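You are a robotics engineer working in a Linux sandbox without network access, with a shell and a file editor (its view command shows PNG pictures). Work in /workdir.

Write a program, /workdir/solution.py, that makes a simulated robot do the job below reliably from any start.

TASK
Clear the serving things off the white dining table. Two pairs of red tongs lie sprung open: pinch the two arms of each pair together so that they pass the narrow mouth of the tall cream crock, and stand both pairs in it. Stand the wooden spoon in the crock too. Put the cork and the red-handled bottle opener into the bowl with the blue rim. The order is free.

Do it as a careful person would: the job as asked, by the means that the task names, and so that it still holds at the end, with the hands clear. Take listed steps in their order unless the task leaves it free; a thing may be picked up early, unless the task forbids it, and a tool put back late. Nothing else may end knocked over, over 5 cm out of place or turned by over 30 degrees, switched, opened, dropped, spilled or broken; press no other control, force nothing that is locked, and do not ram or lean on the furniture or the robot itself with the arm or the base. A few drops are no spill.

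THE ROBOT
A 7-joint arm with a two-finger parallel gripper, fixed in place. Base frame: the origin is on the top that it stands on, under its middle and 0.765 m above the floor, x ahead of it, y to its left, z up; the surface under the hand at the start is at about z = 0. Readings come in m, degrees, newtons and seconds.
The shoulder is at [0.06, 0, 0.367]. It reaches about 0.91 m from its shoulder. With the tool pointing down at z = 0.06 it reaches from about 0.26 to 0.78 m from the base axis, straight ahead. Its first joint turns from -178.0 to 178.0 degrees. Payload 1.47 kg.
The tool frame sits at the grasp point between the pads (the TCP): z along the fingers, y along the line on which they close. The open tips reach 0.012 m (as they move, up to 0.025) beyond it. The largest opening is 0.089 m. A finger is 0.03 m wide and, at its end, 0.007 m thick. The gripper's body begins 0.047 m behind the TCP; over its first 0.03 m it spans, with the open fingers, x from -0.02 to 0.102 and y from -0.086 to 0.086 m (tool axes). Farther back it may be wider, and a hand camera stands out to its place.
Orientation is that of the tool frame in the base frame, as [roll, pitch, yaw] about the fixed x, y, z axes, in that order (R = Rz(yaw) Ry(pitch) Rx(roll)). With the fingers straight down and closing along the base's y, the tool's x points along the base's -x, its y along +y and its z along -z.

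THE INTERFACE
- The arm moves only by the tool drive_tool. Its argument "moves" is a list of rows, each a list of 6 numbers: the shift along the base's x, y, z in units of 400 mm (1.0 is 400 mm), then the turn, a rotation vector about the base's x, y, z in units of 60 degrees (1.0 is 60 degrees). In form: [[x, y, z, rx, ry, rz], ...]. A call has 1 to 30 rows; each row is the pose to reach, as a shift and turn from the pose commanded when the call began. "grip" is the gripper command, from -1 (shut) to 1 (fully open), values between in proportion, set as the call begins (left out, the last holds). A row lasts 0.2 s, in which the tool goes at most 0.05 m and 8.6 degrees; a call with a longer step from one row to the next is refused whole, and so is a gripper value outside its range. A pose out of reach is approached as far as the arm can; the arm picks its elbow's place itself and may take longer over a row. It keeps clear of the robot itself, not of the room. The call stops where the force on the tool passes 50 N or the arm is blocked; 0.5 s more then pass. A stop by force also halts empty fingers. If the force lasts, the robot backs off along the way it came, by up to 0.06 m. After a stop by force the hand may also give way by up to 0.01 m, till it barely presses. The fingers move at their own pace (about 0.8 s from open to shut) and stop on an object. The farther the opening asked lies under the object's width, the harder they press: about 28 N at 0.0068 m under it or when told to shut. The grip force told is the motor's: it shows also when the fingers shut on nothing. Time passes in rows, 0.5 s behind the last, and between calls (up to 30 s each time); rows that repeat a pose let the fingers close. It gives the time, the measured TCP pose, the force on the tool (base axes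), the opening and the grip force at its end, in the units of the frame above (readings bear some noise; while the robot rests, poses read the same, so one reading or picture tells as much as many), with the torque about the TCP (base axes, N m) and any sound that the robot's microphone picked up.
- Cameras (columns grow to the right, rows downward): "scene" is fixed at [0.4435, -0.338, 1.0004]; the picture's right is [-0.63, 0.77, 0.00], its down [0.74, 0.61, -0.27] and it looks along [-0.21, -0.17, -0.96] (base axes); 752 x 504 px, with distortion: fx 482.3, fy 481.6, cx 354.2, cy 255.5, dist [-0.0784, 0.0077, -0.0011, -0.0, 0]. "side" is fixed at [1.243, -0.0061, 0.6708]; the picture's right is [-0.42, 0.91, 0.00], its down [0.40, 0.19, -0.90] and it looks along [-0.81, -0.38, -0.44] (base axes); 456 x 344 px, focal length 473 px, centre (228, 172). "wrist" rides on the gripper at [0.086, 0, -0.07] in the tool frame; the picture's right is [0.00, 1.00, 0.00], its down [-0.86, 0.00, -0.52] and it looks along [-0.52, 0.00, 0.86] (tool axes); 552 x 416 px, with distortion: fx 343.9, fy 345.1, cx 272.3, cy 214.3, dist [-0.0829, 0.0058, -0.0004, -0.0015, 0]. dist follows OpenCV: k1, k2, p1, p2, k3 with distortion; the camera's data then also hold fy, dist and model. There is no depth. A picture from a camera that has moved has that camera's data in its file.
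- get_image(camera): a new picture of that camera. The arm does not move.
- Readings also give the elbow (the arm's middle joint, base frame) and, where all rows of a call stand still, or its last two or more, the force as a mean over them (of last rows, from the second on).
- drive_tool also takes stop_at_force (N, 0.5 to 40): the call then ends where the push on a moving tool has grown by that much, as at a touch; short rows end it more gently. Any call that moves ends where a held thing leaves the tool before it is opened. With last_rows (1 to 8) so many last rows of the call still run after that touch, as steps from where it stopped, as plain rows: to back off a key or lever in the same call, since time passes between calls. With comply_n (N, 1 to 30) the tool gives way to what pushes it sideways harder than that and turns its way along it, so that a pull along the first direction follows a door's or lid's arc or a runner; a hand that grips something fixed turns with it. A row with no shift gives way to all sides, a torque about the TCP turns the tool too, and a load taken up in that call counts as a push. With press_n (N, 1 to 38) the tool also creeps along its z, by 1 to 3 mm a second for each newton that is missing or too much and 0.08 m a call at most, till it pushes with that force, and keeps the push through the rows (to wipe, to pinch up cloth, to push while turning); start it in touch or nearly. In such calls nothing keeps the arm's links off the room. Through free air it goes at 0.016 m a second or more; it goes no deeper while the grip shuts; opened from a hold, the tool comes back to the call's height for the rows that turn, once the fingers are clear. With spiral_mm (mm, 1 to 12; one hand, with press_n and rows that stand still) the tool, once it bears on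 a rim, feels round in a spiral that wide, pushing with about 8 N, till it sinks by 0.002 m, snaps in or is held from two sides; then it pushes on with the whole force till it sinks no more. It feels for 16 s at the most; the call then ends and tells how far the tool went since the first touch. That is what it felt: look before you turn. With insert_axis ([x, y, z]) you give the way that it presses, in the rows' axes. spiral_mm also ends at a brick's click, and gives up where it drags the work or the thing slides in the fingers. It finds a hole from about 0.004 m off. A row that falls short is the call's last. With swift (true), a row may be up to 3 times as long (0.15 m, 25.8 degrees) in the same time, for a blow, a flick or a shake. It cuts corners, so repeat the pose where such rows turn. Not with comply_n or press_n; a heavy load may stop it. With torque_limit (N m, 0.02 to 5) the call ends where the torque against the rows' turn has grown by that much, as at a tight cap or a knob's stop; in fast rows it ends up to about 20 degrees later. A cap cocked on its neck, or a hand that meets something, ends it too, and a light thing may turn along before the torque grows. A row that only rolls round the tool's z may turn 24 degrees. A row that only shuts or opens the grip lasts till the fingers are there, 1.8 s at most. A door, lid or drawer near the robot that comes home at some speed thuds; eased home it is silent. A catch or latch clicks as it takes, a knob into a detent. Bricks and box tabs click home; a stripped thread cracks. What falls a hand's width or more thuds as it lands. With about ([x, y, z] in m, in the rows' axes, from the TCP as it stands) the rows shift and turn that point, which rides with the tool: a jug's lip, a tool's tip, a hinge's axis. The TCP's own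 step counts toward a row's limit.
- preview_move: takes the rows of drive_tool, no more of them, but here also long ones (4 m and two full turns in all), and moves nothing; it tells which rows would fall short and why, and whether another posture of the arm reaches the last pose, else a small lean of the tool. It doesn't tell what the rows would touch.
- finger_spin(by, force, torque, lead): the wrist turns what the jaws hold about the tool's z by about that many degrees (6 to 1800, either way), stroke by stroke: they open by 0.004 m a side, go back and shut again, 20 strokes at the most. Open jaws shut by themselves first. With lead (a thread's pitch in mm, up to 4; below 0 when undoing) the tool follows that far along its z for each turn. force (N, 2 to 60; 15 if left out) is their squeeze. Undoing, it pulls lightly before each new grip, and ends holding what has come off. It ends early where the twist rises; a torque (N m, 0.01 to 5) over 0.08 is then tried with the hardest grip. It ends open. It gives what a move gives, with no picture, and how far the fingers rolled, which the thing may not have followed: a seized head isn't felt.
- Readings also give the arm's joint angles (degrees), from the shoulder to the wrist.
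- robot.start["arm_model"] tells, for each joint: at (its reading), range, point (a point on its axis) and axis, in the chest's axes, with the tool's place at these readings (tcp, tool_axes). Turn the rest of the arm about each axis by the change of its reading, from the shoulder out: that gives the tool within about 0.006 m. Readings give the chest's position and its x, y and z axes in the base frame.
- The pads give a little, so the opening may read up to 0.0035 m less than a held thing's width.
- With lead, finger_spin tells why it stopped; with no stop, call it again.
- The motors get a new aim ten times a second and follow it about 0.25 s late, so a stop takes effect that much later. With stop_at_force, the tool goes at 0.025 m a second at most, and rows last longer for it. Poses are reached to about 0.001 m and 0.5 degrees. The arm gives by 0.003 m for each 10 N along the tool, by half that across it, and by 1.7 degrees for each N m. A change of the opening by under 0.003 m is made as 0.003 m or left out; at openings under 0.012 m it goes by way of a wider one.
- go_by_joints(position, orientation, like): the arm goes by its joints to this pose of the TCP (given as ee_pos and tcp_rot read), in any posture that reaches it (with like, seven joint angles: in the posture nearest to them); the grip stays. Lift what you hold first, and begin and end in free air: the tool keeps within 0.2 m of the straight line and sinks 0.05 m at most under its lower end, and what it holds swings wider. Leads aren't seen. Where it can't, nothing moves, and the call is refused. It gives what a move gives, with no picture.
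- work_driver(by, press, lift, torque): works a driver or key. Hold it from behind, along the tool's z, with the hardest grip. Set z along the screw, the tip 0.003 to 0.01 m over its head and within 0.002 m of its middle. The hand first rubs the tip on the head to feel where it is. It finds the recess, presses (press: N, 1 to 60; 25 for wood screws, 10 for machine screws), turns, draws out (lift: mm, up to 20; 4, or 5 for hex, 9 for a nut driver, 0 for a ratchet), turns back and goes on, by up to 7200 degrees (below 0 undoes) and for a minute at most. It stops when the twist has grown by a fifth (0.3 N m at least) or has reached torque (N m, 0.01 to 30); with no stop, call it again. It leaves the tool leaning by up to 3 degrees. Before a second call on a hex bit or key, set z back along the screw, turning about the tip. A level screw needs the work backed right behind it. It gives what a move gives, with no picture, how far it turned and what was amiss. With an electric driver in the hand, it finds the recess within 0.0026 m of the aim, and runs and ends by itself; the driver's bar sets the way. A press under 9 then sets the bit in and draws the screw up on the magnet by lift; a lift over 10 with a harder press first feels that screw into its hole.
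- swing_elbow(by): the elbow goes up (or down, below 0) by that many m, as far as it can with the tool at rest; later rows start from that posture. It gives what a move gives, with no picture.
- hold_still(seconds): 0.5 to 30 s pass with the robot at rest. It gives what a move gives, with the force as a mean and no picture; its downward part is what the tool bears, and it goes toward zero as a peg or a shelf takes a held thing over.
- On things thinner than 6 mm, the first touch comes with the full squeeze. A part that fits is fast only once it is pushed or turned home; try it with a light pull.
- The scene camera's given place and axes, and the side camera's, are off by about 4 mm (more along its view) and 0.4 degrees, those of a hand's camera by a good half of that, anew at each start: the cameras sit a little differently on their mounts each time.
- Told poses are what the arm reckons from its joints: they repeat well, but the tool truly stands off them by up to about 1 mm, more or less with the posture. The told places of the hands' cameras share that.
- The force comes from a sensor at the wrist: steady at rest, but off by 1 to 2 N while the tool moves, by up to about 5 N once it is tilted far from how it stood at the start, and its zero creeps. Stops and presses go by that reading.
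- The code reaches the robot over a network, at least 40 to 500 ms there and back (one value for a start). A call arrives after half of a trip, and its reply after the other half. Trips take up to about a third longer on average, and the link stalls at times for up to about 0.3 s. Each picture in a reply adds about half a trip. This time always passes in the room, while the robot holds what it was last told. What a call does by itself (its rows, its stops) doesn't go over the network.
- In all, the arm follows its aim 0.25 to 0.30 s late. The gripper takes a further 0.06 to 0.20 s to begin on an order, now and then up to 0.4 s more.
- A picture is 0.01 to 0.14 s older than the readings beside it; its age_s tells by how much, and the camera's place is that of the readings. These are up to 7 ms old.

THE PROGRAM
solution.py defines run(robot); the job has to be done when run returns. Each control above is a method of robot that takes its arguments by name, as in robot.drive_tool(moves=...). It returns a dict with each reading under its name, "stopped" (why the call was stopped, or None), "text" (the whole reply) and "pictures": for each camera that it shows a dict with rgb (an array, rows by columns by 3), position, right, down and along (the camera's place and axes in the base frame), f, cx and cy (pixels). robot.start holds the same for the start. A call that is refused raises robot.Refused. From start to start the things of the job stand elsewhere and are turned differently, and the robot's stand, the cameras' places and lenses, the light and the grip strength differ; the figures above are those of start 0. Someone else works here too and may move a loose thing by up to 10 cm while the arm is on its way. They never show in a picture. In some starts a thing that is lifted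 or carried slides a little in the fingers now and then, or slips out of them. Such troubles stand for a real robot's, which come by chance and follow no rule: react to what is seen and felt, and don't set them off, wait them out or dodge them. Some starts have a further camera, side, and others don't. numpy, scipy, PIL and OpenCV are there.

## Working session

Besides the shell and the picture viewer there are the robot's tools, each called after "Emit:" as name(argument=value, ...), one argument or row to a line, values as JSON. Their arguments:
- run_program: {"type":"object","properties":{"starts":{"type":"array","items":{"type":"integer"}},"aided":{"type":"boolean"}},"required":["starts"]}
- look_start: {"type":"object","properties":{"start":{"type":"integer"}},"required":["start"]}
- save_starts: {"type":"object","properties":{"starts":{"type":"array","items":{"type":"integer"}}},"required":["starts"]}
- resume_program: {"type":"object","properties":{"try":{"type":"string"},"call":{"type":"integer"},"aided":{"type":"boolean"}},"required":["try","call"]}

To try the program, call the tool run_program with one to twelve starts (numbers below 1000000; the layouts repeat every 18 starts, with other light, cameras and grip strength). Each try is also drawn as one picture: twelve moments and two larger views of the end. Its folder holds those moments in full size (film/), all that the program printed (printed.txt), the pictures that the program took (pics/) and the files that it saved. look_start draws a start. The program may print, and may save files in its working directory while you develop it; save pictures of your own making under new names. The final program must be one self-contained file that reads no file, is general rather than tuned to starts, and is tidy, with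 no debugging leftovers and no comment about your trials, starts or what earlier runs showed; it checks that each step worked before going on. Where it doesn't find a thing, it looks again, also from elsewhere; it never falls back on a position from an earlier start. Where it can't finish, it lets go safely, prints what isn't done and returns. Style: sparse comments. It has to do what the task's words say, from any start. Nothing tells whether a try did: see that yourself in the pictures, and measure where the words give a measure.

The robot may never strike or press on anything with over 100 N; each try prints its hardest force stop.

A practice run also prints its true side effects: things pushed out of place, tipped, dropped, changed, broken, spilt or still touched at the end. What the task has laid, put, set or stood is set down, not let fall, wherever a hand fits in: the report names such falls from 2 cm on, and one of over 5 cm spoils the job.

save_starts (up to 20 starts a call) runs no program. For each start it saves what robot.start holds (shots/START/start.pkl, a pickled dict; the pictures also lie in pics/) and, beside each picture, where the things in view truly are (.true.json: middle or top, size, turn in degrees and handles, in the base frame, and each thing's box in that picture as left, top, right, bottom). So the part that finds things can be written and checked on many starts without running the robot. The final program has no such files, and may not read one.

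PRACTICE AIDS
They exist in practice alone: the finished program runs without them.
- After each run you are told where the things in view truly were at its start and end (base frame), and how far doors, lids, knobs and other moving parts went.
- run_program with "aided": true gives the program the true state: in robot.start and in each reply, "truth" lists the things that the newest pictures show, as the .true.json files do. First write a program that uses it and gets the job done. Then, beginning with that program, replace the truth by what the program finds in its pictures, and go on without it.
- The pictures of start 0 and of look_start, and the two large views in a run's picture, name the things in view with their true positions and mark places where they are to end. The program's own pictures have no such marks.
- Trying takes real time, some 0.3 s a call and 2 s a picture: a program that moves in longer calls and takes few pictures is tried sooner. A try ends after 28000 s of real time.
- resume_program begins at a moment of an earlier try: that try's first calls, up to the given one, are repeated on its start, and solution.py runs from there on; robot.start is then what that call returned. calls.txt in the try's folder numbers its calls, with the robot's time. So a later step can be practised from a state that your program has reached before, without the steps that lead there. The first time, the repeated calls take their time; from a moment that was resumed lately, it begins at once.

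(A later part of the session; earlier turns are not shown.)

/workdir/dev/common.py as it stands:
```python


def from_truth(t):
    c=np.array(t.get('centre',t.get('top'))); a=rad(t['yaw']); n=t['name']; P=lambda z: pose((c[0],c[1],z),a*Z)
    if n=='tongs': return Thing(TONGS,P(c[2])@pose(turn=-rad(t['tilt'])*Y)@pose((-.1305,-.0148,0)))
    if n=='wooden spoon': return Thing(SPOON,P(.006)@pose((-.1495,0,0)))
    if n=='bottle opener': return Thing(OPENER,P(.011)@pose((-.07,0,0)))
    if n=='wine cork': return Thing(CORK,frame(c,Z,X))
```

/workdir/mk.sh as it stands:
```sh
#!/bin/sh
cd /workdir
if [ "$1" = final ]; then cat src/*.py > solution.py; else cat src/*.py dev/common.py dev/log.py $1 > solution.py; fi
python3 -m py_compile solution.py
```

View /workdir/runs/051_start345/film.png

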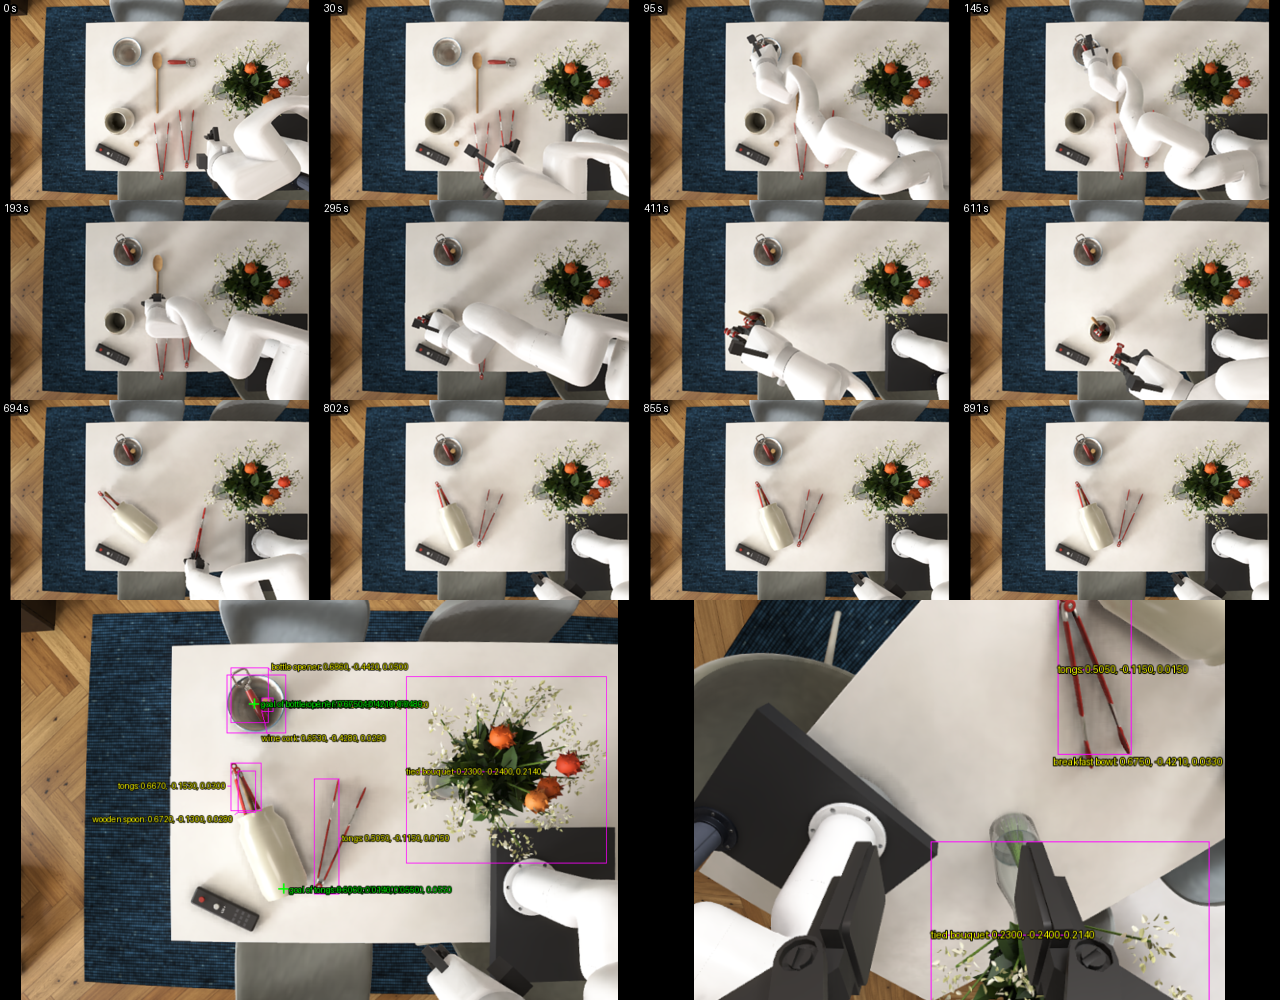

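```bash
cd /workdir && ls runs/051_start345 && ls runs/051_start345/pics | grep png | tr '\n' ' ' | sed 's/.png//g' && sed -n 60,200p runs/051_start345/calls.txt | cut -c1-150
```

```text
calls.txt
film
film.png
pics
printed.txt
solution.py
000_scene 000_side 000_wrist 002_scene 005_scene 013_wrist 017_wrist 023_scene 034_wrist 036_wrist 044_wrist 049_wrist 053_wrist 060_scene 066_wrist 069_wrist 076_wrist 081_wrist 085_wrist 090_scene 094_wrist 096_wrist 101_scene 105_wrist 107_wrist 110_wrist 117_wrist 121_wrist 127_wrist 135_scene 138_wrist 140_wrist 144_wrist 146_wrist 150_wrist 156_wrist 161_scene 164_wrist 166_wrist 170_wrist 172_wrist 176_wrist 190_wrist 193_wrist 204_wrist 208_wrist 219_wrist 222_wrist 230_wrist 240_scene 243_wrist 245_wrist 248_wrist 251_wrist 254_wrist 262_wrist 265_wrist 272_wrist 275_wrist 278_wrist 284_wrist 288_wrist 303_scene 306_wrist 312_wrist 315_wrist 317_wrist 321_wrist 330_wrist 349_scene 352_wrist 357_wrist 361_wrist 367_wrist 371_scene 374_wrist 377_scene 380_wrist 383_scene 386_wrist 389_scene 392_wrist 395_scene 398_wrist 401_scene 60 138.6 s go_by_joints
61 138.8 s get_image
62 140.1 s drive_tool
63 145.0 s drive_tool
64 148.1 s drive_tool
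65 148.2 s get_image
66 149.9 s drive_tool
67 152.7 s drive_tool
68 152.9 s get_image
69 154.7 s go_by_joints
70 156.2 s go_by_joints
71 157.6 s go_by_joints
72 158.9 s go_by_joints
73 159.1 s get_image
74 164.9 s drive_tool
75 169.4 s drive_tool
76 169.6 s get_image
77 173.7 s drive_tool
78 173.9 s get_image
79 176.1 s drive_tool
80 178.3 s drive_tool
81 182.6 s drive_tool
82 182.7 s get_image
83 188.6 s drive_tool
84 192.9 s drive_tool
85 193.1 s get_image
86 197.2 s drive_tool
87 197.3 s get_image
88 199.6 s drive_tool
89 201.6 s drive_tool
90 201.8 s get_image
91 204.9 s go_by_joints
92 206.7 s go_by_joints
93 208.1 s go_by_joints
94 209.3 s go_by_joints
95 209.4 s get_image
96 213.2 s drive_tool
97 217.1 s drive_tool
98 217.2 s get_image
99 222.3 s drive_tool
100 227.0 s drive_tool
101 229.7 s drive_tool
102 234.1 s drive_tool
103 234.2 s get_image
104 236.1 s drive_tool
105 239.0 s drive_tool
106 240.9 s drive_tool
107 242.9 s go_by_joints
108 244.7 s go_by_joints
109 246.7 s go_by_joints
110 246.9 s get_image
111 252.0 s drive_tool
112 255.3 s drive_tool
113 255.5 s get_image
114 259.6 s drive_tool
115 259.8 s get_image
116 262.3 s drive_tool
117 264.4 s drive_tool
118 264.5 s get_image
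119 272.3 s drive_tool
120 272.5 s get_image
121 277.9 s drive_tool
122 281.8 s drive_tool
123 281.9 s get_image
124 287.3 s drive_tool
125 292.2 s drive_tool
126 295.2 s drive_tool
127 298.2 s drive_tool
128 298.4 s get_image
129 300.2 s drive_tool
130 303.1 s drive_tool
131 306.0 s drive_tool
132 309.3 s drive_tool
133 309.4 s get_image
134 314.7 s drive_tool
135 319.8 s drive_tool
136 320.0 s get_image
137 324.4 s drive_tool
138 324.5 s get_image
139 326.8 s drive_tool
140 328.9 s drive_tool
141 329.0 s get_image
142 337.4 s drive_tool
143 337.5 s get_image
144 343.1 s drive_tool
145 346.8 s drive_tool
146 346.9 s get_image
147 352.3 s drive_tool
148 355.4 s drive_tool
149 359.5 s drive_tool
150 361.6 s drive_tool
151 364.3 s drive_tool
152 366.2 s go_by_joints
153 368.1 s go_by_joints
154 370.1 s go_by_joints
155 371.8 s go_by_joints
156 373.0 s go_by_joints
157 374.4 s go_by_joints
158 374.6 s get_image
159 380.2 s drive_tool
160 384.1 s drive_tool
161 384.2 s get_image
162 387.6 s drive_tool
163 389.5 s drive_tool
164 391.6 s drive_tool
165 394.2 s drive_tool
166 396.0 s go_by_joints
167 397.3 s go_by_joints
168 398.7 s go_by_joints
169 400.1 s go_by_joints
170 401.6 s go_by_joints
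171 401.7 s get_image
172 407.2 s drive_tool
173 410.9 s drive_tool
174 411.1 s get_image
175 416.4 s drive_tool
176 419.5 s drive_tool
177 423.6 s drive_tool
178 426.5 s drive_tool
179 429.1 s drive_tool
180 431.2 s go_by_joints
181 433.1 s go_by_joints
182 434.8 s go_by_joints
183 436.1 s go_by_joints
184 436.3 s get_image
185 441.9 s drive_tool
186 445.7 s drive_tool
187 445.9 s get_image
188 451.3 s drive_tool
189 454.4 s drive_tool
190 459.2 s drive_tool
191 462.1 s drive_tool
192 464.8 s drive_tool
193 466.8 s drive_tool
194 466.9 s get_image
195 474.0 s go_by_joints
196 476.2 s go_by_joints
197 480.3 s drive_tool
198 484.2 s drive_tool
199 485.5 s drive_tool
200 487.3 s drive_tool
```

```bash
cd /workdir && cat > /tmp/pn.py <<'E'
import sys,glob,cv2,numpy as np
run=sys.argv[1]; ims=[]
for n in sys.argv[2:]:
    f=glob.glob(f'/workdir/runs/{run}/pics/{int(n):03d}_*.png')[0]
    im=cv2.resize(cv2.imread(f),(400,300),interpolation=cv2.INTER_AREA); cv2.putText(im,n,(5,20),0,.7,(0,255,0),2); ims.append(im)
ims+=[ims[0]*0]*(-len(ims)%4)
cv2.imwrite('/workdir/v/p.jpg',np.vstack([np.hstack(ims[i:i+4]) for i in range(0,len(ims),4)]))
E
python3 /tmp/pn.py 051_start345 140 144 146 150 156 161 170 172 176 190 193 204 208 219 222 230; sed -n 201,300p runs/051_start345/calls.txt | awk '{printf "%s:%s:%s ",$1,$2,substr($4,1,3)}'
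```

```text
201:491.6:dri 202:494.7:dri 203:494.9:get 204:501.6:dri 205:505.1:dri 206:505.2:get 207:509.4:dri 208:509.5:get 209:511.8:dri 210:513.9:dri 211:514.0:get 212:522.1:dri 213:522.2:get 214:527.6:dri 215:531.3:dri 216:531.4:get 217:536.8:dri 218:540.0:dri 219:544.1:dri 220:546.2:dri 221:548.8:dri 222:550.7:dri 223:550.9:get 224:556.4:dri 225:560.2:dri 226:560.4:get 227:566.0:dri 228:569.1:dri 229:573.2:dri 230:575.3:dri 231:578.0:dri 232:579.7:dri 233:579.8:get 234:584.3:dri 235:584.4:get 236:589.6:dri 237:593.5:dri 238:593.7:get 239:597.1:dri 240:599.0:dri 241:601.0:dri 242:603.7:dri 243:605.6:dri 244:605.8:get 245:610.9:dri 246:614.6:dri 247:614.7:get 248:620.1:dri 249:623.3:dri 250:627.4:dri 251:629.5:dri 252:634.1:dri 253:640.3:dri 254:644.4:dri 255:648.5:dri 256:650.2:dri 257:651.9:dri 258:656.2:dri 259:657.8:go_ 260:659.2:go_ 261:659.3:get 262:666.3:dri 263:670.4:dri 264:670.5:get 265:672.1:dri 266:673.2:go_ 267:675.1:go_ 268:677.0:go_ 269:678.7:go_ 270:678.9:get 271:681.4:dri 272:687.3:dri 273:687.5:get 274:691.6:dri 275:691.8:get 276:694.1:dri 277:696.1:dri 278:696.3:get 279:701.1:dri 280:703.5:go_ 281:705.0:go_ 282:706.7:go_ 283:707.9:go_ 284:709.4:go_ 285:711.0:go_ 286:711.1:get 287:717.9:go_ 288:719.5:go_ 289:721.0:go_ 290:722.4:go_ 291:724.4:go_ 292:726.7:go_ 293:731.1:dri 294:735.8:dri 295:738.5:dri 296:742.6:dri 297:746.7:dri 298:749.6:dri 299:751.3:dri 300:756.5:dri 
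```

View /workdir/v/p.jpg

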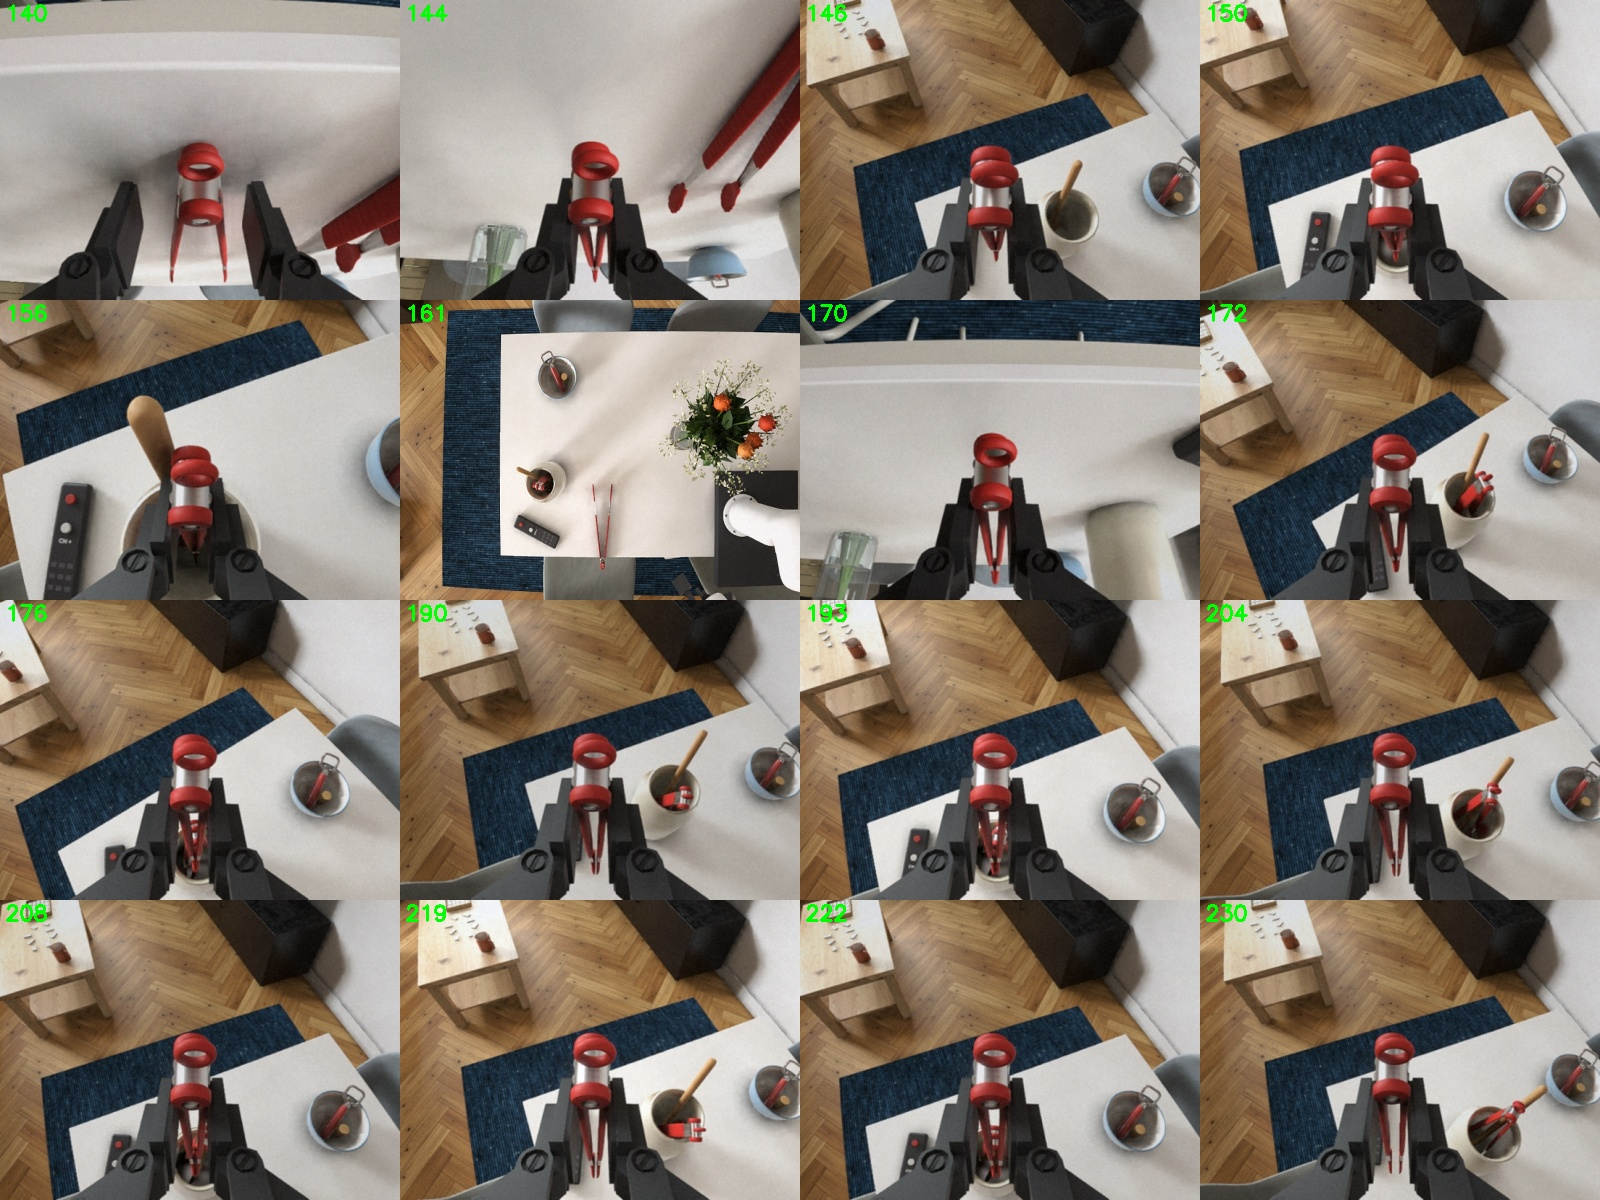

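```bash
cd /workdir && ./mk.sh && python3 /tmp/pn.py 051_start345 240 248 251 254 262 265 272 275 278 284 288 303 && cp v/p.jpg v/p2.jpg
```

```text
(no output)
```

View /workdir/v/p2.jpg

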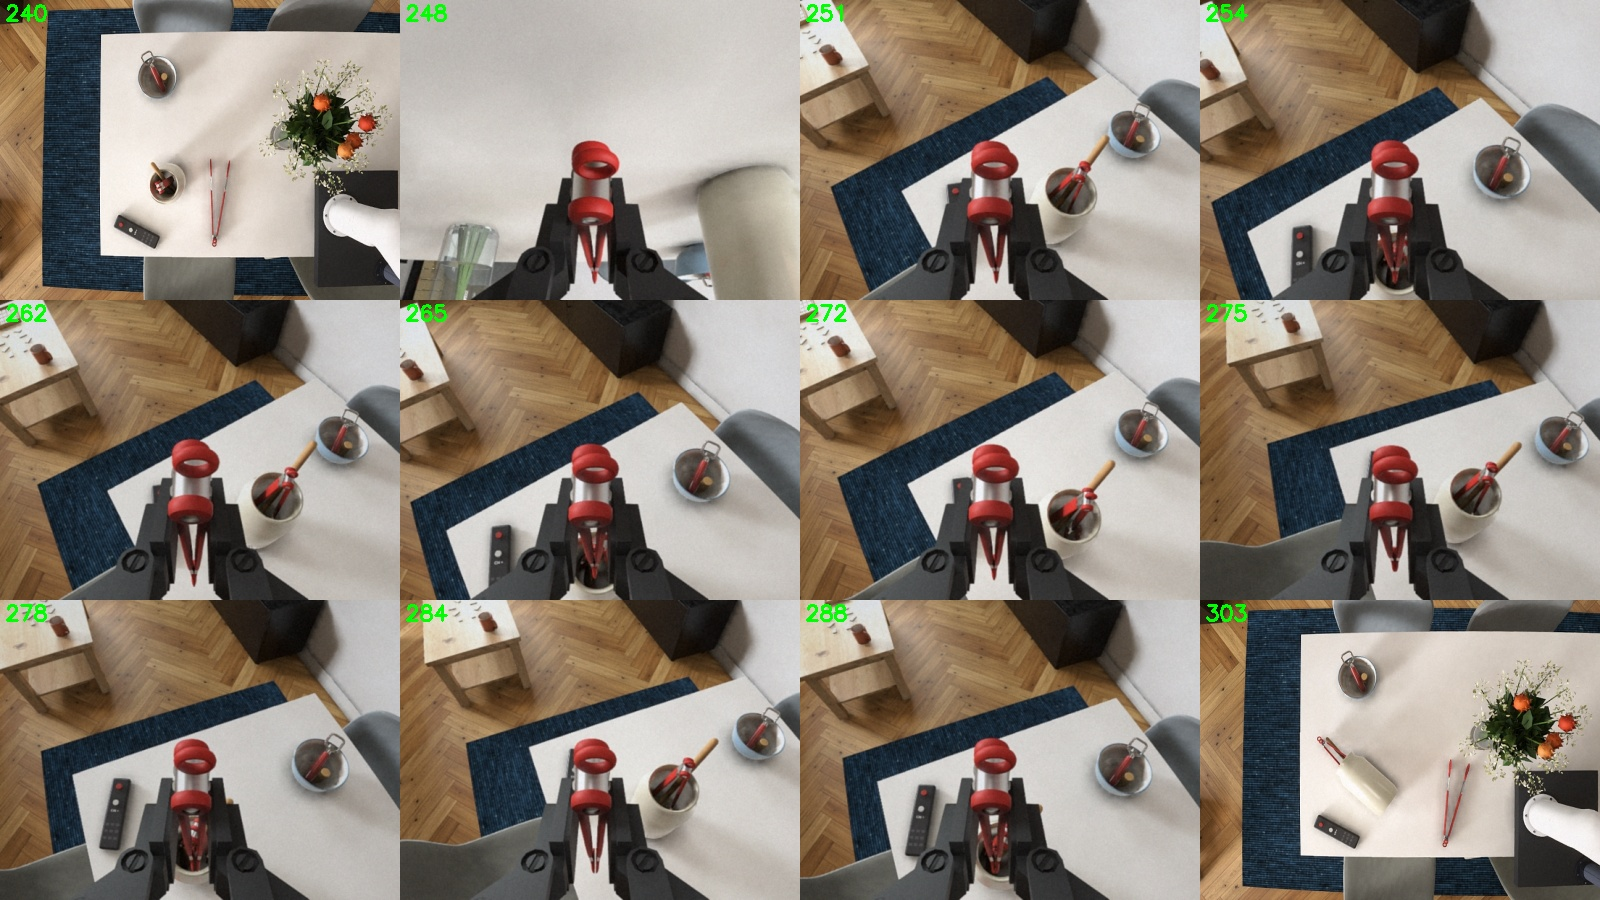

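Emit:
run_program(
  starts=[345],
  aided=true,
)

```text
start 345: the program ran to its end; ended at 379 s after 160 calls; force stops 0; side effects: none; picture: runs/052_start345/film.png
truly, at the start (base frame, m): wine cork middle [0.64, 0.013, 0.022], turned -147.0 degrees; breakfast bowl middle [0.68, -0.42, 0.033], turned 180.0 degrees; bottle opener middle [0.42, -0.38, 0.012], turned 180.0 degrees; wooden spoon middle [0.54, -0.28, 0.008], turned -90.0 degrees; crock top [0.706, -0.103, 0.005], turned -95.0 degrees; tongs middle [0.535, 0.045, 0.013], turned -90.0 degrees; tongs middle [0.415, -0.015, 0.015], turned -90.0 degrees; tied bouquet middle [0.23, -0.24, 0.214], turned 180.0 degrees; glass vase middle [0.23, -0.24, 0.118], turned 180.0 degrees; utensil crock middle [0.706, -0.103, 0.101], turned -95.0 degrees
truly, at the end (base frame, m): wine cork middle [0.696, -0.393, 0.024], turned -130.0 degrees; breakfast bowl middle [0.685, -0.418, 0.033], turned -175.0 degrees; bottle opener middle [0.697, -0.437, 0.05], turned -55.0 degrees; wooden spoon middle [0.729, -0.098, 0.153], turned -145.0 degrees; tongs middle [0.683, -0.108, 0.14], turned 60.0 degrees; tongs middle [0.705, -0.118, 0.14], turned 159.0 degrees; tied bouquet middle [0.23, -0.24, 0.214], turned 180.0 degrees
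truly, parts that move: remote channel button slides from 0 (shut) to 2 (open) mm: -0 at the start, -0 to -0 on the way, -0 at the end; remote power button slides from 0 (shut) to 2 (open) mm: -0 at the start, -0 to -0 on the way, -0 at the end
All done.
```

```bash
cd /workdir && python3 - <<'E'
import glob
calls=[l.split() for l in open('runs/051_start345/calls.txt') if l[0].isdigit()]
g=[c[0] for c in calls if c[3]=='get_image']
p=[f.split('/')[-1][:5] for f in sorted(glob.glob('runs/051_start345/pics/*.png')) if '/000_' not in f]
print(' '.join(f'{a}={b}' for a,b in zip(g,p)))
E
cat > dev/probe.py <<'E'
import numpy as np
def run(robot):
    s=robot.start
    print('tool',s['ee_pos'],s['tcp_rot'],'F',s['force'],'w',s['grip_width'],s.get('stopped'))
    seen={}
    for cam in ('scene','wrist','side'):
        try: r=robot.get_image(camera=cam)
        except Exception: continue
        for t in r.get('truth',[]):
            if any(k in t['name'] for k in ('tongs','spoon','utensil')): seen[(t['name'],tuple(np.round(t['centre'],2)))]=t
    for t in seen.values(): print({k:v for k,v in t.items() if k not in('box','size')})
E
cp dev/probe.py solution.py; head -3 runs/051_start345/calls.txt
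```

```text
2=002_s 5=005_s 11=013_w 14=017_w 19=023_s 27=034_w 29=036_w 35=044_w 39=049_w 42=053_w 48=060_s 53=066_w 55=069_w 61=076_w 65=081_w 68=085_w 73=090_s 76=094_w 78=096_w 82=101_s 85=105_w 87=107_w 90=110_w 95=117_w 98=121_w 103=127_w 110=135_s 113=138_w 115=140_w 118=144_w 120=146_w 123=150_w 128=156_w 133=161_s 136=164_w 138=166_w 141=170_w 143=172_w 146=176_w 158=190_w 161=193_w 171=204_w 174=208_w 184=219_w 187=222_w 194=230_w 203=240_s 206=243_w 208=245_w 211=248_w 213=251_w 216=254_w 223=262_w 226=265_w 233=272_w 235=275_w 238=278_w 244=284_w 247=288_w 261=303_s 264=306_w 270=312_w 273=315_w 275=317_w 278=321_w 286=330_w 302=349_s 305=352_w 310=357_w 314=361_w 320=367_w 323=371_s 326=374_w 329=377_s 332=380_w 335=383_s 338=386_w 341=389_s 344=392_w 347=395_s 350=398_w 353=401_s
1 2.4 s drive_tool
2 2.6 s get_image
3 4.8 s go_by_joints
```

Emit:
resume_program(
  try="051_start345",
  call=133,
  aided=true,
)

```text
start 345: the program ran to its end; ended at 310 s after 3 calls; force stops 0; side effects: none; picture: runs/053_start345/film.png
truly, at the start (base frame, m): wine cork middle [0.64, 0.013, 0.022], turned -147.0 degrees; breakfast bowl middle [0.68, -0.42, 0.033], turned 180.0 degrees; bottle opener middle [0.42, -0.38, 0.012], turned 180.0 degrees; wooden spoon middle [0.54, -0.28, 0.008], turned -90.0 degrees; crock top [0.706, -0.103, 0.005], turned -95.0 degrees; tongs middle [0.535, 0.045, 0.013], turned -90.0 degrees; tongs middle [0.415, -0.015, 0.015], turned -90.0 degrees; tied bouquet middle [0.23, -0.24, 0.214], turned 180.0 degrees; glass vase middle [0.23, -0.24, 0.118], turned 180.0 degrees; utensil crock middle [0.706, -0.103, 0.101], turned -95.0 degrees
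truly, at the end (base frame, m): wine cork middle [0.653, -0.428, 0.029], turned 150.0 degrees; breakfast bowl middle [0.675, -0.421, 0.033], turned 180.0 degrees; bottle opener middle [0.686, -0.442, 0.05], turned -62.0 degrees; wooden spoon middle [0.726, -0.107, 0.149], turned 122.0 degrees; crock top [0.706, -0.103, 0.005], turned -95.0 degrees; tongs middle [0.535, 0.045, 0.013], turned -90.0 degrees; tongs middle [0.711, -0.119, 0.141], turned 158.0 degrees; tied bouquet middle [0.23, -0.24, 0.214], turned 180.0 degrees
truly, parts that move: remote channel button slides from 0 (shut) to 2 (open) mm: -0 at the start, -0 to -0 on the way, -0 at the end; remote power button slides from 0 (shut) to 2 (open) mm: -0 at the start, -0 to -0 on the way, -0 at the end
tool [0.3366, 0.0995, 0.4731] [179.8, -0.4, -53.7] F [0.3, -0.3, -0.8] w 0.0331 None
{'name': 'wooden spoon', 'centre': [0.726, -0.107, 0.149], 'yaw': 122.0, 'tilt': 76, 'foot_top_z': [0.0, 0.297], 'handles': [[0.735, -0.122, 0.206]]}
{'name': 'tongs', 'centre': [0.535, 0.045, 0.013], 'yaw': -90.0, 'tilt': 2, 'foot_top_z': [-0.007, 0.032], 'handles': [[0.52, 0.077, 0.012]]}
{'name': 'tongs', 'centre': [0.711, -0.119, 0.141], 'yaw': 158.0, 'tilt': 83, 'foot_top_z': [0.005, 0.277], 'handles': [[0.717, -0.106, 0.173]]}
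```

Emit:
resume_program(
  try="051_start345",
  call=147,
  aided=true,
)

```text
start 345: the program ran to its end; ended at 352 s after 3 calls; force stops 0; side effects: tongs is still touched; tongs/arm is still touched; picture: runs/054_start345/film.png
truly, at the start (base frame, m): wine cork middle [0.64, 0.013, 0.022], turned -147.0 degrees; breakfast bowl middle [0.68, -0.42, 0.033], turned 180.0 degrees; bottle opener middle [0.42, -0.38, 0.012], turned 180.0 degrees; wooden spoon middle [0.54, -0.28, 0.008], turned -90.0 degrees; crock top [0.706, -0.103, 0.005], turned -95.0 degrees; tongs middle [0.535, 0.045, 0.013], turned -90.0 degrees; tongs middle [0.415, -0.015, 0.015], turned -90.0 degrees; tied bouquet middle [0.23, -0.24, 0.214], turned 180.0 degrees; glass vase middle [0.23, -0.24, 0.118], turned 180.0 degrees; utensil crock middle [0.706, -0.103, 0.101], turned -95.0 degrees
truly, at the end (base frame, m): wine cork middle [0.653, -0.428, 0.029], turned 150.0 degrees; breakfast bowl middle [0.675, -0.421, 0.033], turned 180.0 degrees; bottle opener middle [0.686, -0.442, 0.05], turned -62.0 degrees; wooden spoon middle [0.727, -0.106, 0.149], turned 122.0 degrees; crock top [0.706, -0.103, 0.005], turned -95.0 degrees; tongs middle [0.705, -0.095, 0.278], turned 90.0 degrees; tongs middle [0.712, -0.118, 0.141], turned 161.0 degrees; utensil crock middle [0.706, -0.103, 0.101], turned -95.0 degrees; remote channel button middle [0.778, 0.061, 0.022], slid to -0.0 (shut 0.0, open 0.002); remote power button middle [0.814, 0.044, 0.022], slid to -0.0 (shut 0.0, open 0.002); television remote middle [0.76, 0.07, 0.009], turned -115.0 degrees
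truly, parts that move: remote channel button slides from 0 (shut) to 2 (open) mm: -0 at the start, -0 to -0 on the way, -0 at the end; remote power button slides from 0 (shut) to 2 (open) mm: -0 at the start, -0 to -0 on the way, -0 at the end
tool [0.6878, -0.0853, 0.3873] [179.3, -59.0, -32.8] F [0.4, -0.1, -1.4] w 0.0156 None
{'name': 'wooden spoon', 'centre': [0.727, -0.106, 0.149], 'yaw': 122.0, 'tilt': 76, 'foot_top_z': [0.001, 0.298], 'handles': [[0.735, -0.121, 0.206]]}
{'name': 'tongs', 'centre': [0.705, -0.095, 0.278], 'yaw': 90.0, 'tilt': 85, 'foot_top_z': [0.141, 0.415], 'handles': [[0.713, -0.087, 0.311]]}
{'name': 'tongs', 'centre': [0.712, -0.118, 0.141], 'yaw': 161.0, 'tilt': 83, 'foot_top_z': [0.005, 0.277], 'handles': [[0.717, -0.105, 0.173]]}
{'name': 'utensil crock', 'centre': [0.706, -0.103, 0.101], 'yaw': -95.0, 'tilt': 0, 'foot_top_z': [0.0, 0.201]}
```

Emit:
resume_program(
  try="051_start345",
  call=250,
  aided=true,
)

```text
start 345: the program ran to its end; ended at 645 s after 3 calls; force stops 0; side effects: crock tipped; crock was pushed out of place; remote was pushed out of place; picture: runs/055_start345/film.png
truly, at the start (base frame, m): wine cork middle [0.64, 0.013, 0.022], turned -147.0 degrees; breakfast bowl middle [0.68, -0.42, 0.033], turned 180.0 degrees; bottle opener middle [0.42, -0.38, 0.012], turned 180.0 degrees; wooden spoon middle [0.54, -0.28, 0.008], turned -90.0 degrees; crock top [0.706, -0.103, 0.005], turned -95.0 degrees; tongs middle [0.535, 0.045, 0.013], turned -90.0 degrees; tongs middle [0.415, -0.015, 0.015], turned -90.0 degrees; tied bouquet middle [0.23, -0.24, 0.214], turned 180.0 degrees; glass vase middle [0.23, -0.24, 0.118], turned 180.0 degrees; utensil crock middle [0.706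, -0.103, 0.101], turned -95.0 degrees
truly, at the end (base frame, m): wine cork middle [0.653, -0.428, 0.029], turned 150.0 degrees; breakfast bowl middle [0.675, -0.421, 0.033], turned 180.0 degrees; bottle opener middle [0.686, -0.442, 0.05], turned -62.0 degrees; wooden spoon middle [0.918, 0.056, 0.028], turned -128.0 degrees; crock top [0.805, -0.054, 0.055], turned -44.0 degrees; tongs middle [0.662, -0.077, 0.008], turned 78.0 degrees; tongs middle [0.916, 0.044, 0.031], turned -134.0 degrees; remote channel button middle [0.77, 0.116, 0.022], slid to -0.0 (shut 0.0, open 0.002); television remote middle [0.752, 0.126, 0.009], turned -119.0 degrees; utensil crock middle [0.872, 0.014, 0.055], turned -44.0 degrees; remote power button middle [0.805, 0.097, 0.022], slid to -0.0 (shut 0.0, open 0.002); tied bouquet middle [0.23, -0.24, 0.214], turned 180.0 degrees; glass vase middle [0.23, -0.24, 0.118], turned 180.0 degrees
truly, parts that move: remote channel button slides from 0 (shut) to 2 (open) mm: -0 at the start, -0 to -0 on the way, -0 at the end; remote power button slides from 0 (shut) to 2 (open) mm: -0 at the start, -0 to -0 on the way, -0 at the end
tool [0.5743, -0.0416, 0.274] [178.7, -59.2, -21.2] F [0.0, -0.5, -0.6] w 0.0 None
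{'name': 'wooden spoon', 'centre': [0.918, 0.056, 0.028], 'yaw': -128.0, 'tilt': 82, 'foot_top_z': [-0.023, 0.079], 'handles': [[0.955, 0.101, 0.018]]}
{'name': 'tongs', 'centre': [0.662, -0.077, 0.008], 'yaw': 78.0, 'tilt': 90, 'foot_top_z': [-0.028, 0.045], 'handles': [[0.654, -0.109, 0.02]]}
{'name': 'tongs', 'centre': [0.916, 0.044, 0.031], 'yaw': -134.0, 'tilt': 8, 'foot_top_z': [0.01, 0.053], 'handles': [[0.928, 0.077, 0.032]]}
{'name': 'utensil crock', 'centre': [0.872, 0.014, 0.055], 'yaw': -44.0, 'tilt': 90, 'foot_top_z': [0.0, 0.109]}
```

```bash
cd /workdir && sed -i "s/^    seen={}/    print(s.get('text'))\n    seen={}/" dev/probe.py && cp dev/probe.py solution.py
```

```text
(no output)
```

Emit:
resume_program(
  try="051_start345",
  call=148,
  aided=true,
)

```text
start 345: the program ran to its end; ended at 356 s after 3 calls; force stops 0; side effects: tongs is still touched; tongs/arm is still touched; picture: runs/056_start345/film.png
truly, at the start (base frame, m): wine cork middle [0.64, 0.013, 0.022], turned -147.0 degrees; breakfast bowl middle [0.68, -0.42, 0.033], turned 180.0 degrees; bottle opener middle [0.42, -0.38, 0.012], turned 180.0 degrees; wooden spoon middle [0.54, -0.28, 0.008], turned -90.0 degrees; crock top [0.706, -0.103, 0.005], turned -95.0 degrees; tongs middle [0.535, 0.045, 0.013], turned -90.0 degrees; tongs middle [0.415, -0.015, 0.015], turned -90.0 degrees; tied bouquet middle [0.23, -0.24, 0.214], turned 180.0 degrees; glass vase middle [0.23, -0.24, 0.118], turned 180.0 degrees; utensil crock middle [0.706, -0.103, 0.101], turned -95.0 degrees
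truly, at the end (base frame, m): wine cork middle [0.653, -0.428, 0.029], turned 150.0 degrees; breakfast bowl middle [0.675, -0.421, 0.033], turned 180.0 degrees; bottle opener middle [0.686, -0.442, 0.05], turned -62.0 degrees; wooden spoon middle [0.724, -0.11, 0.148], turned 117.0 degrees; crock top [0.706, -0.103, 0.005], turned -95.0 degrees; tongs middle [0.701, -0.092, 0.218], turned 94.0 degrees; tongs middle [0.709, -0.119, 0.141], turned 156.0 degrees; utensil crock middle [0.706, -0.103, 0.101], turned -95.0 degrees; remote channel button middle [0.778, 0.061, 0.022], slid to -0.0 (shut 0.0, open 0.002); remote power button middle [0.814, 0.044, 0.022], slid to -0.0 (shut 0.0, open 0.002); television remote middle [0.76, 0.07, 0.009], turned -115.0 degrees
truly, parts that move: remote channel button slides from 0 (shut) to 2 (open) mm: -0 at the start, -0 to -0 on the way, -0 at the end; remote power button slides from 0 (shut) to 2 (open) mm: -0 at the start, -0 to -0 on the way, -0 at the end
tool [0.685, -0.0828, 0.3274] [179.4, -59.0, -32.8] F [0.1, -0.1, -1.8] w 0.0156 stopped in row 15: the force on the tool changed by as much as was asked; the commanded pose now lies on the row's line, as far along as the tool got
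time: 355.2
ee_pos: [0.685, -0.0828, 0.3274]
tcp_rot: [179.4, -59.0, -32.8]
force: [0.1, -0.1, -1.8]
ft_torque: [-0.01, -0.03, 0.02]
grip_width: 0.0156
finger_force: 28.3
joint angles: [12.9, 13.0, -18.7, 116.8, -98.8, 21.7, 118.2]
elbow: [0.1751, 0.0091, 0.641]
joints allow a turn about the tool's z of: [50.0, -290.0]
chest position: [0.0001, 0.0001, 0.3669]
chest axes: [[1.0, 0.0, 0.0], [0.0, 1.0, 0.0], [0.0, 0.0, 1.0]]
stopped in row 15: the force on the tool changed by as much as was asked; the commanded pose now lies on the row's line, as far along as the tool got
{'name': 'wooden spoon', 'centre': [0.724, -0.11, 0.148], 'yaw': 117.0, 'tilt': 74, 'foot_top_z': [0.001, 0.296], 'handles': [[0.732, -0.127, 0.205]]}
{'name': 'tongs', 'centre': [0.701, -0.092, 0.218], 'yaw': 94.0, 'tilt': 85, 'foot_top_z': [0.081, 0.355], 'handles': [[0.709, -0.085, 0.251]]}
{'name': 'tongs', 'centre': [0.709, -0.119, 0.141], 'yaw': 156.0, 'tilt': 84, 'foot_top_z': [0.005, 0.277], 'handles': [[0.715, -0.106, 0.173]]}
{'name': 'utensil crock', 'centre': [0.706, -0.103, 0.101], 'yaw': -95.0, 'tilt': 0, 'foot_top_z': [0.0, 0.201]}
```

```bash
cd /workdir && python3 - <<'E'
import cv2,glob,numpy as np
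def crop(f,x,y,r,g=1.0):
    im=cv2.imread(f)[max(y-r,0):y+r,max(x-r,0):x+r]
    im=np.uint8(255*(im/255.)**g)
    return cv2.resize(im,(400,400),interpolation=cv2.INTER_CUBIC)
R='runs/051_start345/pics/'
print(glob.glob('runs/056_start345/pics/*.png'))
a=[crop(R+'135_scene.png',265,340,45,.5),crop(R+'146_wrist.png',375,290,70,.5),crop(R+'172_wrist.png',378,275,70,.5),crop(R+'190_wrist.png',380,275,70,.5)]
b=[crop(R+'204_wrist.png',385,290,70,.5),crop(R+'219_wrist.png',385,295,70,.5),crop(R+'230_wrist.png',370,320,70,.5),crop(R+'251_wrist.png',375,270,70,.5)]
cv2.imwrite('v/t.jpg',np.vstack([np.hstack(a),np.hstack(b)]))
E
```

```text
['runs/056_start345/pics/184_scene.png', 'runs/056_start345/pics/186_side.png', 'runs/056_start345/pics/185_wrist.png']
```

View /workdir/v/t.jpg

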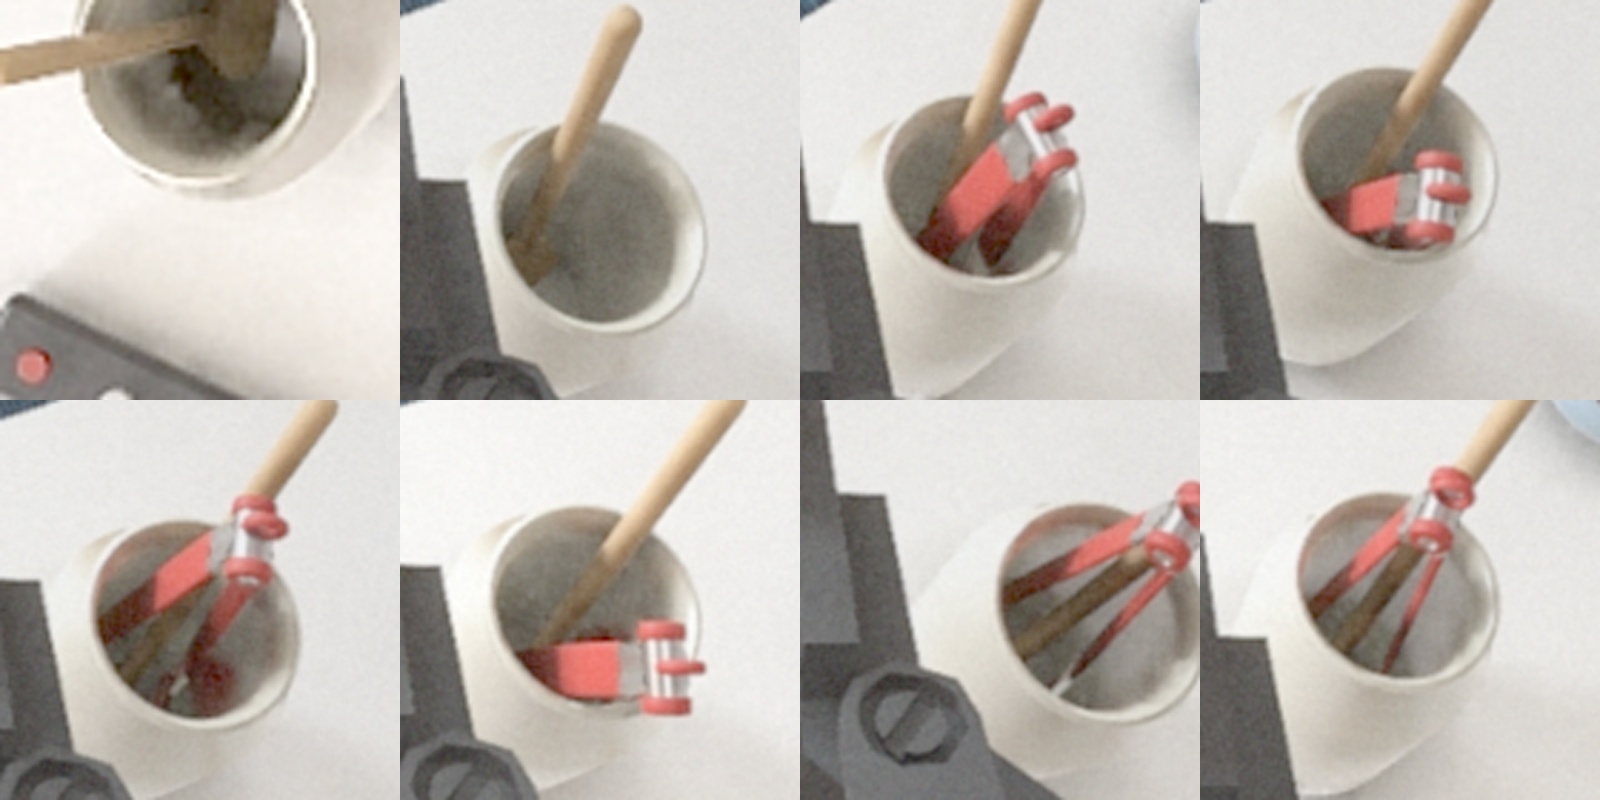

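```bash
cd /workdir && for d in runs/0{2[0-9],3[0-9],4[0-9],5[0-9]}_*; do [ -f $d/log.txt ] || continue; s=$(grep -E -- '-> insert' $d/log.txt | awk '{printf "%s:%d ",substr($5,1,1),$7*1000}'); case "$s" in *c:*|*r:*) echo "$(basename $d) $s $(grep -c 'slipped' $d/log.txt)";; esac; done; ls runs/0{2[0-9],3[0-9],4[0-9],5[0-9]}_*/log.txt | wc -l
```

```text
79
```

```bash
cd /workdir && for d in runs/0{2[5-9],3[0-9],5[0-9]}_*; do [ -f $d/printed.txt ] || continue; s=$(grep -v -E '^All done' $d/printed.txt | cut -c1-40 | sort | uniq -c | awk '{$1=$1};1' | tr '\n' ';'); [ -n "$s" ] && echo "$(basename $d) $s"; done | grep -E 'spoon: it slipped|crock' | cut -c1-200
```

```text
025_start204 1 wooden spoon: it slipped out of the fing;
025_start217 1 wooden spoon: it slipped out of the fing;
025_start221 1 bottle opener: it slipped out of the fin;1 tongs: it slipped out of the fingers;1 wooden spoon: it slipped out of the fing;
027_start111 1 DROP bottle opener [ 0.5 -0.38 0.11];1 DROP cork [ 0.65 -0.39 0.21];1 DROP wooden spoon [ 0.59 -0.21 0.17];1 Not done: tongs;1 bottle opener: it slipped out of the fin;1 cork: it slippe
027_start113 1 DROP bottle opener [ 0.02 -0.59 0.1 ];1 DROP cork [ 0.11 -0.71 0.18];1 DROP tongs [ 0.33 -0.21 0.14];1 DROP wooden spoon [ 0.31 -0.49 0.33];1 bottle opener: it slipped out of the fin;1 
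027_start115 1 DROP bottle opener [ 0.12 -0.68 0.13];1 DROP cork [ 0.38 -0.49 0.13];1 DROP tongs [ 0.33 -0.44 0.38];1 DROP wooden spoon [ 0.38 -0.58 0.25];1 Not done: bottle opener, tongs;8 bottle ope
027_start116 1 DROP bottle opener [ 0.16 -0.71 0.14];1 DROP cork [ 0.41 -0.7 0.31];1 DROP tongs [ 0.34 -0.44 0.36];1 DROP wooden spoon [ 0.29 -0.57 0.22];1 Not done: tongs;1 bottle opener: it slipped 
027_start118 1 DROP bottle opener [ 0.07 -0.67 0.12];1 DROP cork [ 0.43 -0.52 0.27];1 DROP tongs [ 0.31 -0.2 0.12];1 DROP wooden spoon [ 0.3 -0.51 0.2 ];1 Not done: cork;1 bottle opener: it slipped ou
027_start120 1 DROP bottle opener [ 0.13 -0.69 0.13];1 DROP cork [ 0.46 -0.54 0.13];1 DROP wooden spoon [ 0.37 -0.53 0.29];1 Not done: wooden spoon;1 bottle opener: it slipped out of the fin;1 cork: i
027_start121 1 DROP bottle opener [ 0.16 -0.72 0.13];1 DROP cork [ 0.33 -0.55 0.1 ];1 DROP tongs [ 0.37 -0.25 0.14];1 DROP wooden spoon [ 0.37 -0.54 0.22];1 bottle opener: it slipped out of the fin;1 
027_start123 1 DROP bottle opener [ 0.16 -0.71 0.16];1 DROP tongs [ 0.44 -0.25 0.15];1 DROP wooden spoon [ 0.16 -0.52 0.18];1 bottle opener: it slipped out of the fin;1 tongs: it slipped out of the fi
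027_start125 1 DROP bottle opener [ 0.06 -0.6 0.1 ];1 DROP cork [ 0.24 -0.71 0.2 ];1 DROP tongs [ 0.36 -0.52 0.41];1 DROP wooden spoon [ 0.32 -0.58 0.28];1 Not done: cork, wooden spoon;1 bottle opener
029_start128 1 DROP bottle opener [ 0.16 -0.7 0.14];1 DROP tongs [ 0.39 -0.34 0.17];1 DROP wooden spoon [ 0.19 -0.63 0.1 ];1 Not done: tongs;1 bottle opener: it slipped out of the fin;1 tongs: it slip
029_start129 1 DROP bottle opener [ 0.47 -0.41 0.1 ];1 DROP cork [ 0.68 -0.33 0.26];1 DROP tongs [0.58 0.06 0.25];1 DROP wooden spoon [ 0.59 -0.14 0.24];1 bottle opener: it slipped out of the fin;1 co
029_start131 1 DROP bottle opener [-0.02 -0.62 0.11];1 DROP cork [ 0.24 -0.47 0.1 ];1 DROP tongs [ 0.47 -0.28 0.23];1 DROP wooden spoon [ 0.2 -0.49 0.11];1 Not done: tongs;1 bottle opener: it slipped 
029_start132 1 DROP bottle opener [ 0.17 -0.74 0.15];1 DROP cork [ 0.29 -0.77 0.34];1 DROP tongs [ 0.35 -0.24 0.12];1 DROP wooden spoon [ 0.24 -0.53 0.13];1 Not done: cork;1 bottle opener: it slipped 
029_start133 1 DROP bottle opener [ 0.16 -0.68 0.13];1 DROP cork [ 0.36 -0.54 0.13];1 DROP tongs [ 0.32 -0.43 0.37];1 DROP wooden spoon [ 0.37 -0.53 0.32];1 bottle opener: it slipped out of the fin;2 
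029_start134 1 DROP cork [ 0.37 -0.73 0.29];1 DROP tongs [ 0.48 -0.33 0.15];1 DROP wooden spoon [ 0.25 -0.57 0.14];1 cork: it slipped out of the fingers;1 tongs: it slipped out of the fingers;1 wooden
029_start136 1 DROP bottle opener [ 0.12 -0.67 0.15];1 DROP cork [ 0.3 -0.54 0.2 ];1 DROP tongs [ 0.34 -0.42 0.32];1 DROP wooden spoon [ 0.28 -0.54 0.22];1 bottle opener: it slipped out of the fin;1 c
029_start138 1 DROP bottle opener [ 0.17 -0.74 0.14];1 DROP cork [ 0.3 -0.73 0.28];1 DROP tongs [ 0.24 -0.5 0.43];1 DROP wooden spoon [ 0.29 -0.51 0.18];1 bottle opener: it slipped out of the fin;1 co
029_start140 1 DROP bottle opener [ 0.09 -0.71 0.14];1 DROP cork [ 0.13 -0.64 0.11];1 DROP tongs [ 0.33 -0.19 0.11];1 DROP wooden spoon [ 0.27 -0.65 0.16];1 bottle opener: it slipped out of the fin;1 
029_start143 1 DROP bottle opener [ 0.16 -0.71 0.14];1 DROP cork [ 0.25 -0.66 0.1 ];1 DROP tongs [ 0.35 -0.3 0.18];1 DROP wooden spoon [ 0.32 -0.58 0.27];2 bottle opener: it slipped out of the fin;1 b
031_start269 1 bottle opener: it slipped out of the fin;1 wooden spoon: it slipped out of the fing;
034_start322 1 wooden spoon: it slipped out of the fing;
036_start340 1 bottle opener: it slipped out of the fin;1 tongs: it slipped out of the fingers;1 wooden spoon: it slipped out of the fing;
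036_start342 1 wooden spoon: it slipped out of the fing;
051_start345 1 Not done: tongs;2 tongs: it could not be lowered into the;1 tongs: it has turned too far in the fing;6 tongs: the arm was stopped (stopped in r;1 wooden spoon: it slipped out of the fin
054_start345 1 tool [0.6878, -0.0853, 0.3873] [179.3, -;1 {'name': 'tongs', 'centre': [0.705, -0.0;1 {'name': 'tongs', 'centre': [0.712, -0.1;1 {'name': 'utensil crock', 'centre': [0.7;1 {'name': 'woo
055_start345 1 tool [0.5743, -0.0416, 0.274] [178.7, -5;1 {'name': 'tongs', 'centre': [0.662, -0.0;1 {'name': 'tongs', 'centre': [0.916, 0.04;1 {'name': 'utensil crock', 'centre': [0.8;1 {'name': 'woo
056_start345 1 chest axes: [[1.0, 0.0, 0.0], [0.0, 1.0,;1 chest position: [0.0001, 0.0001, 0.3669];1 ee_pos: [0.685, -0.0828, 0.3274];1 elbow: [0.1751, 0.0091, 0.641];1 finger_force: 28.3;1 force: [0.
```

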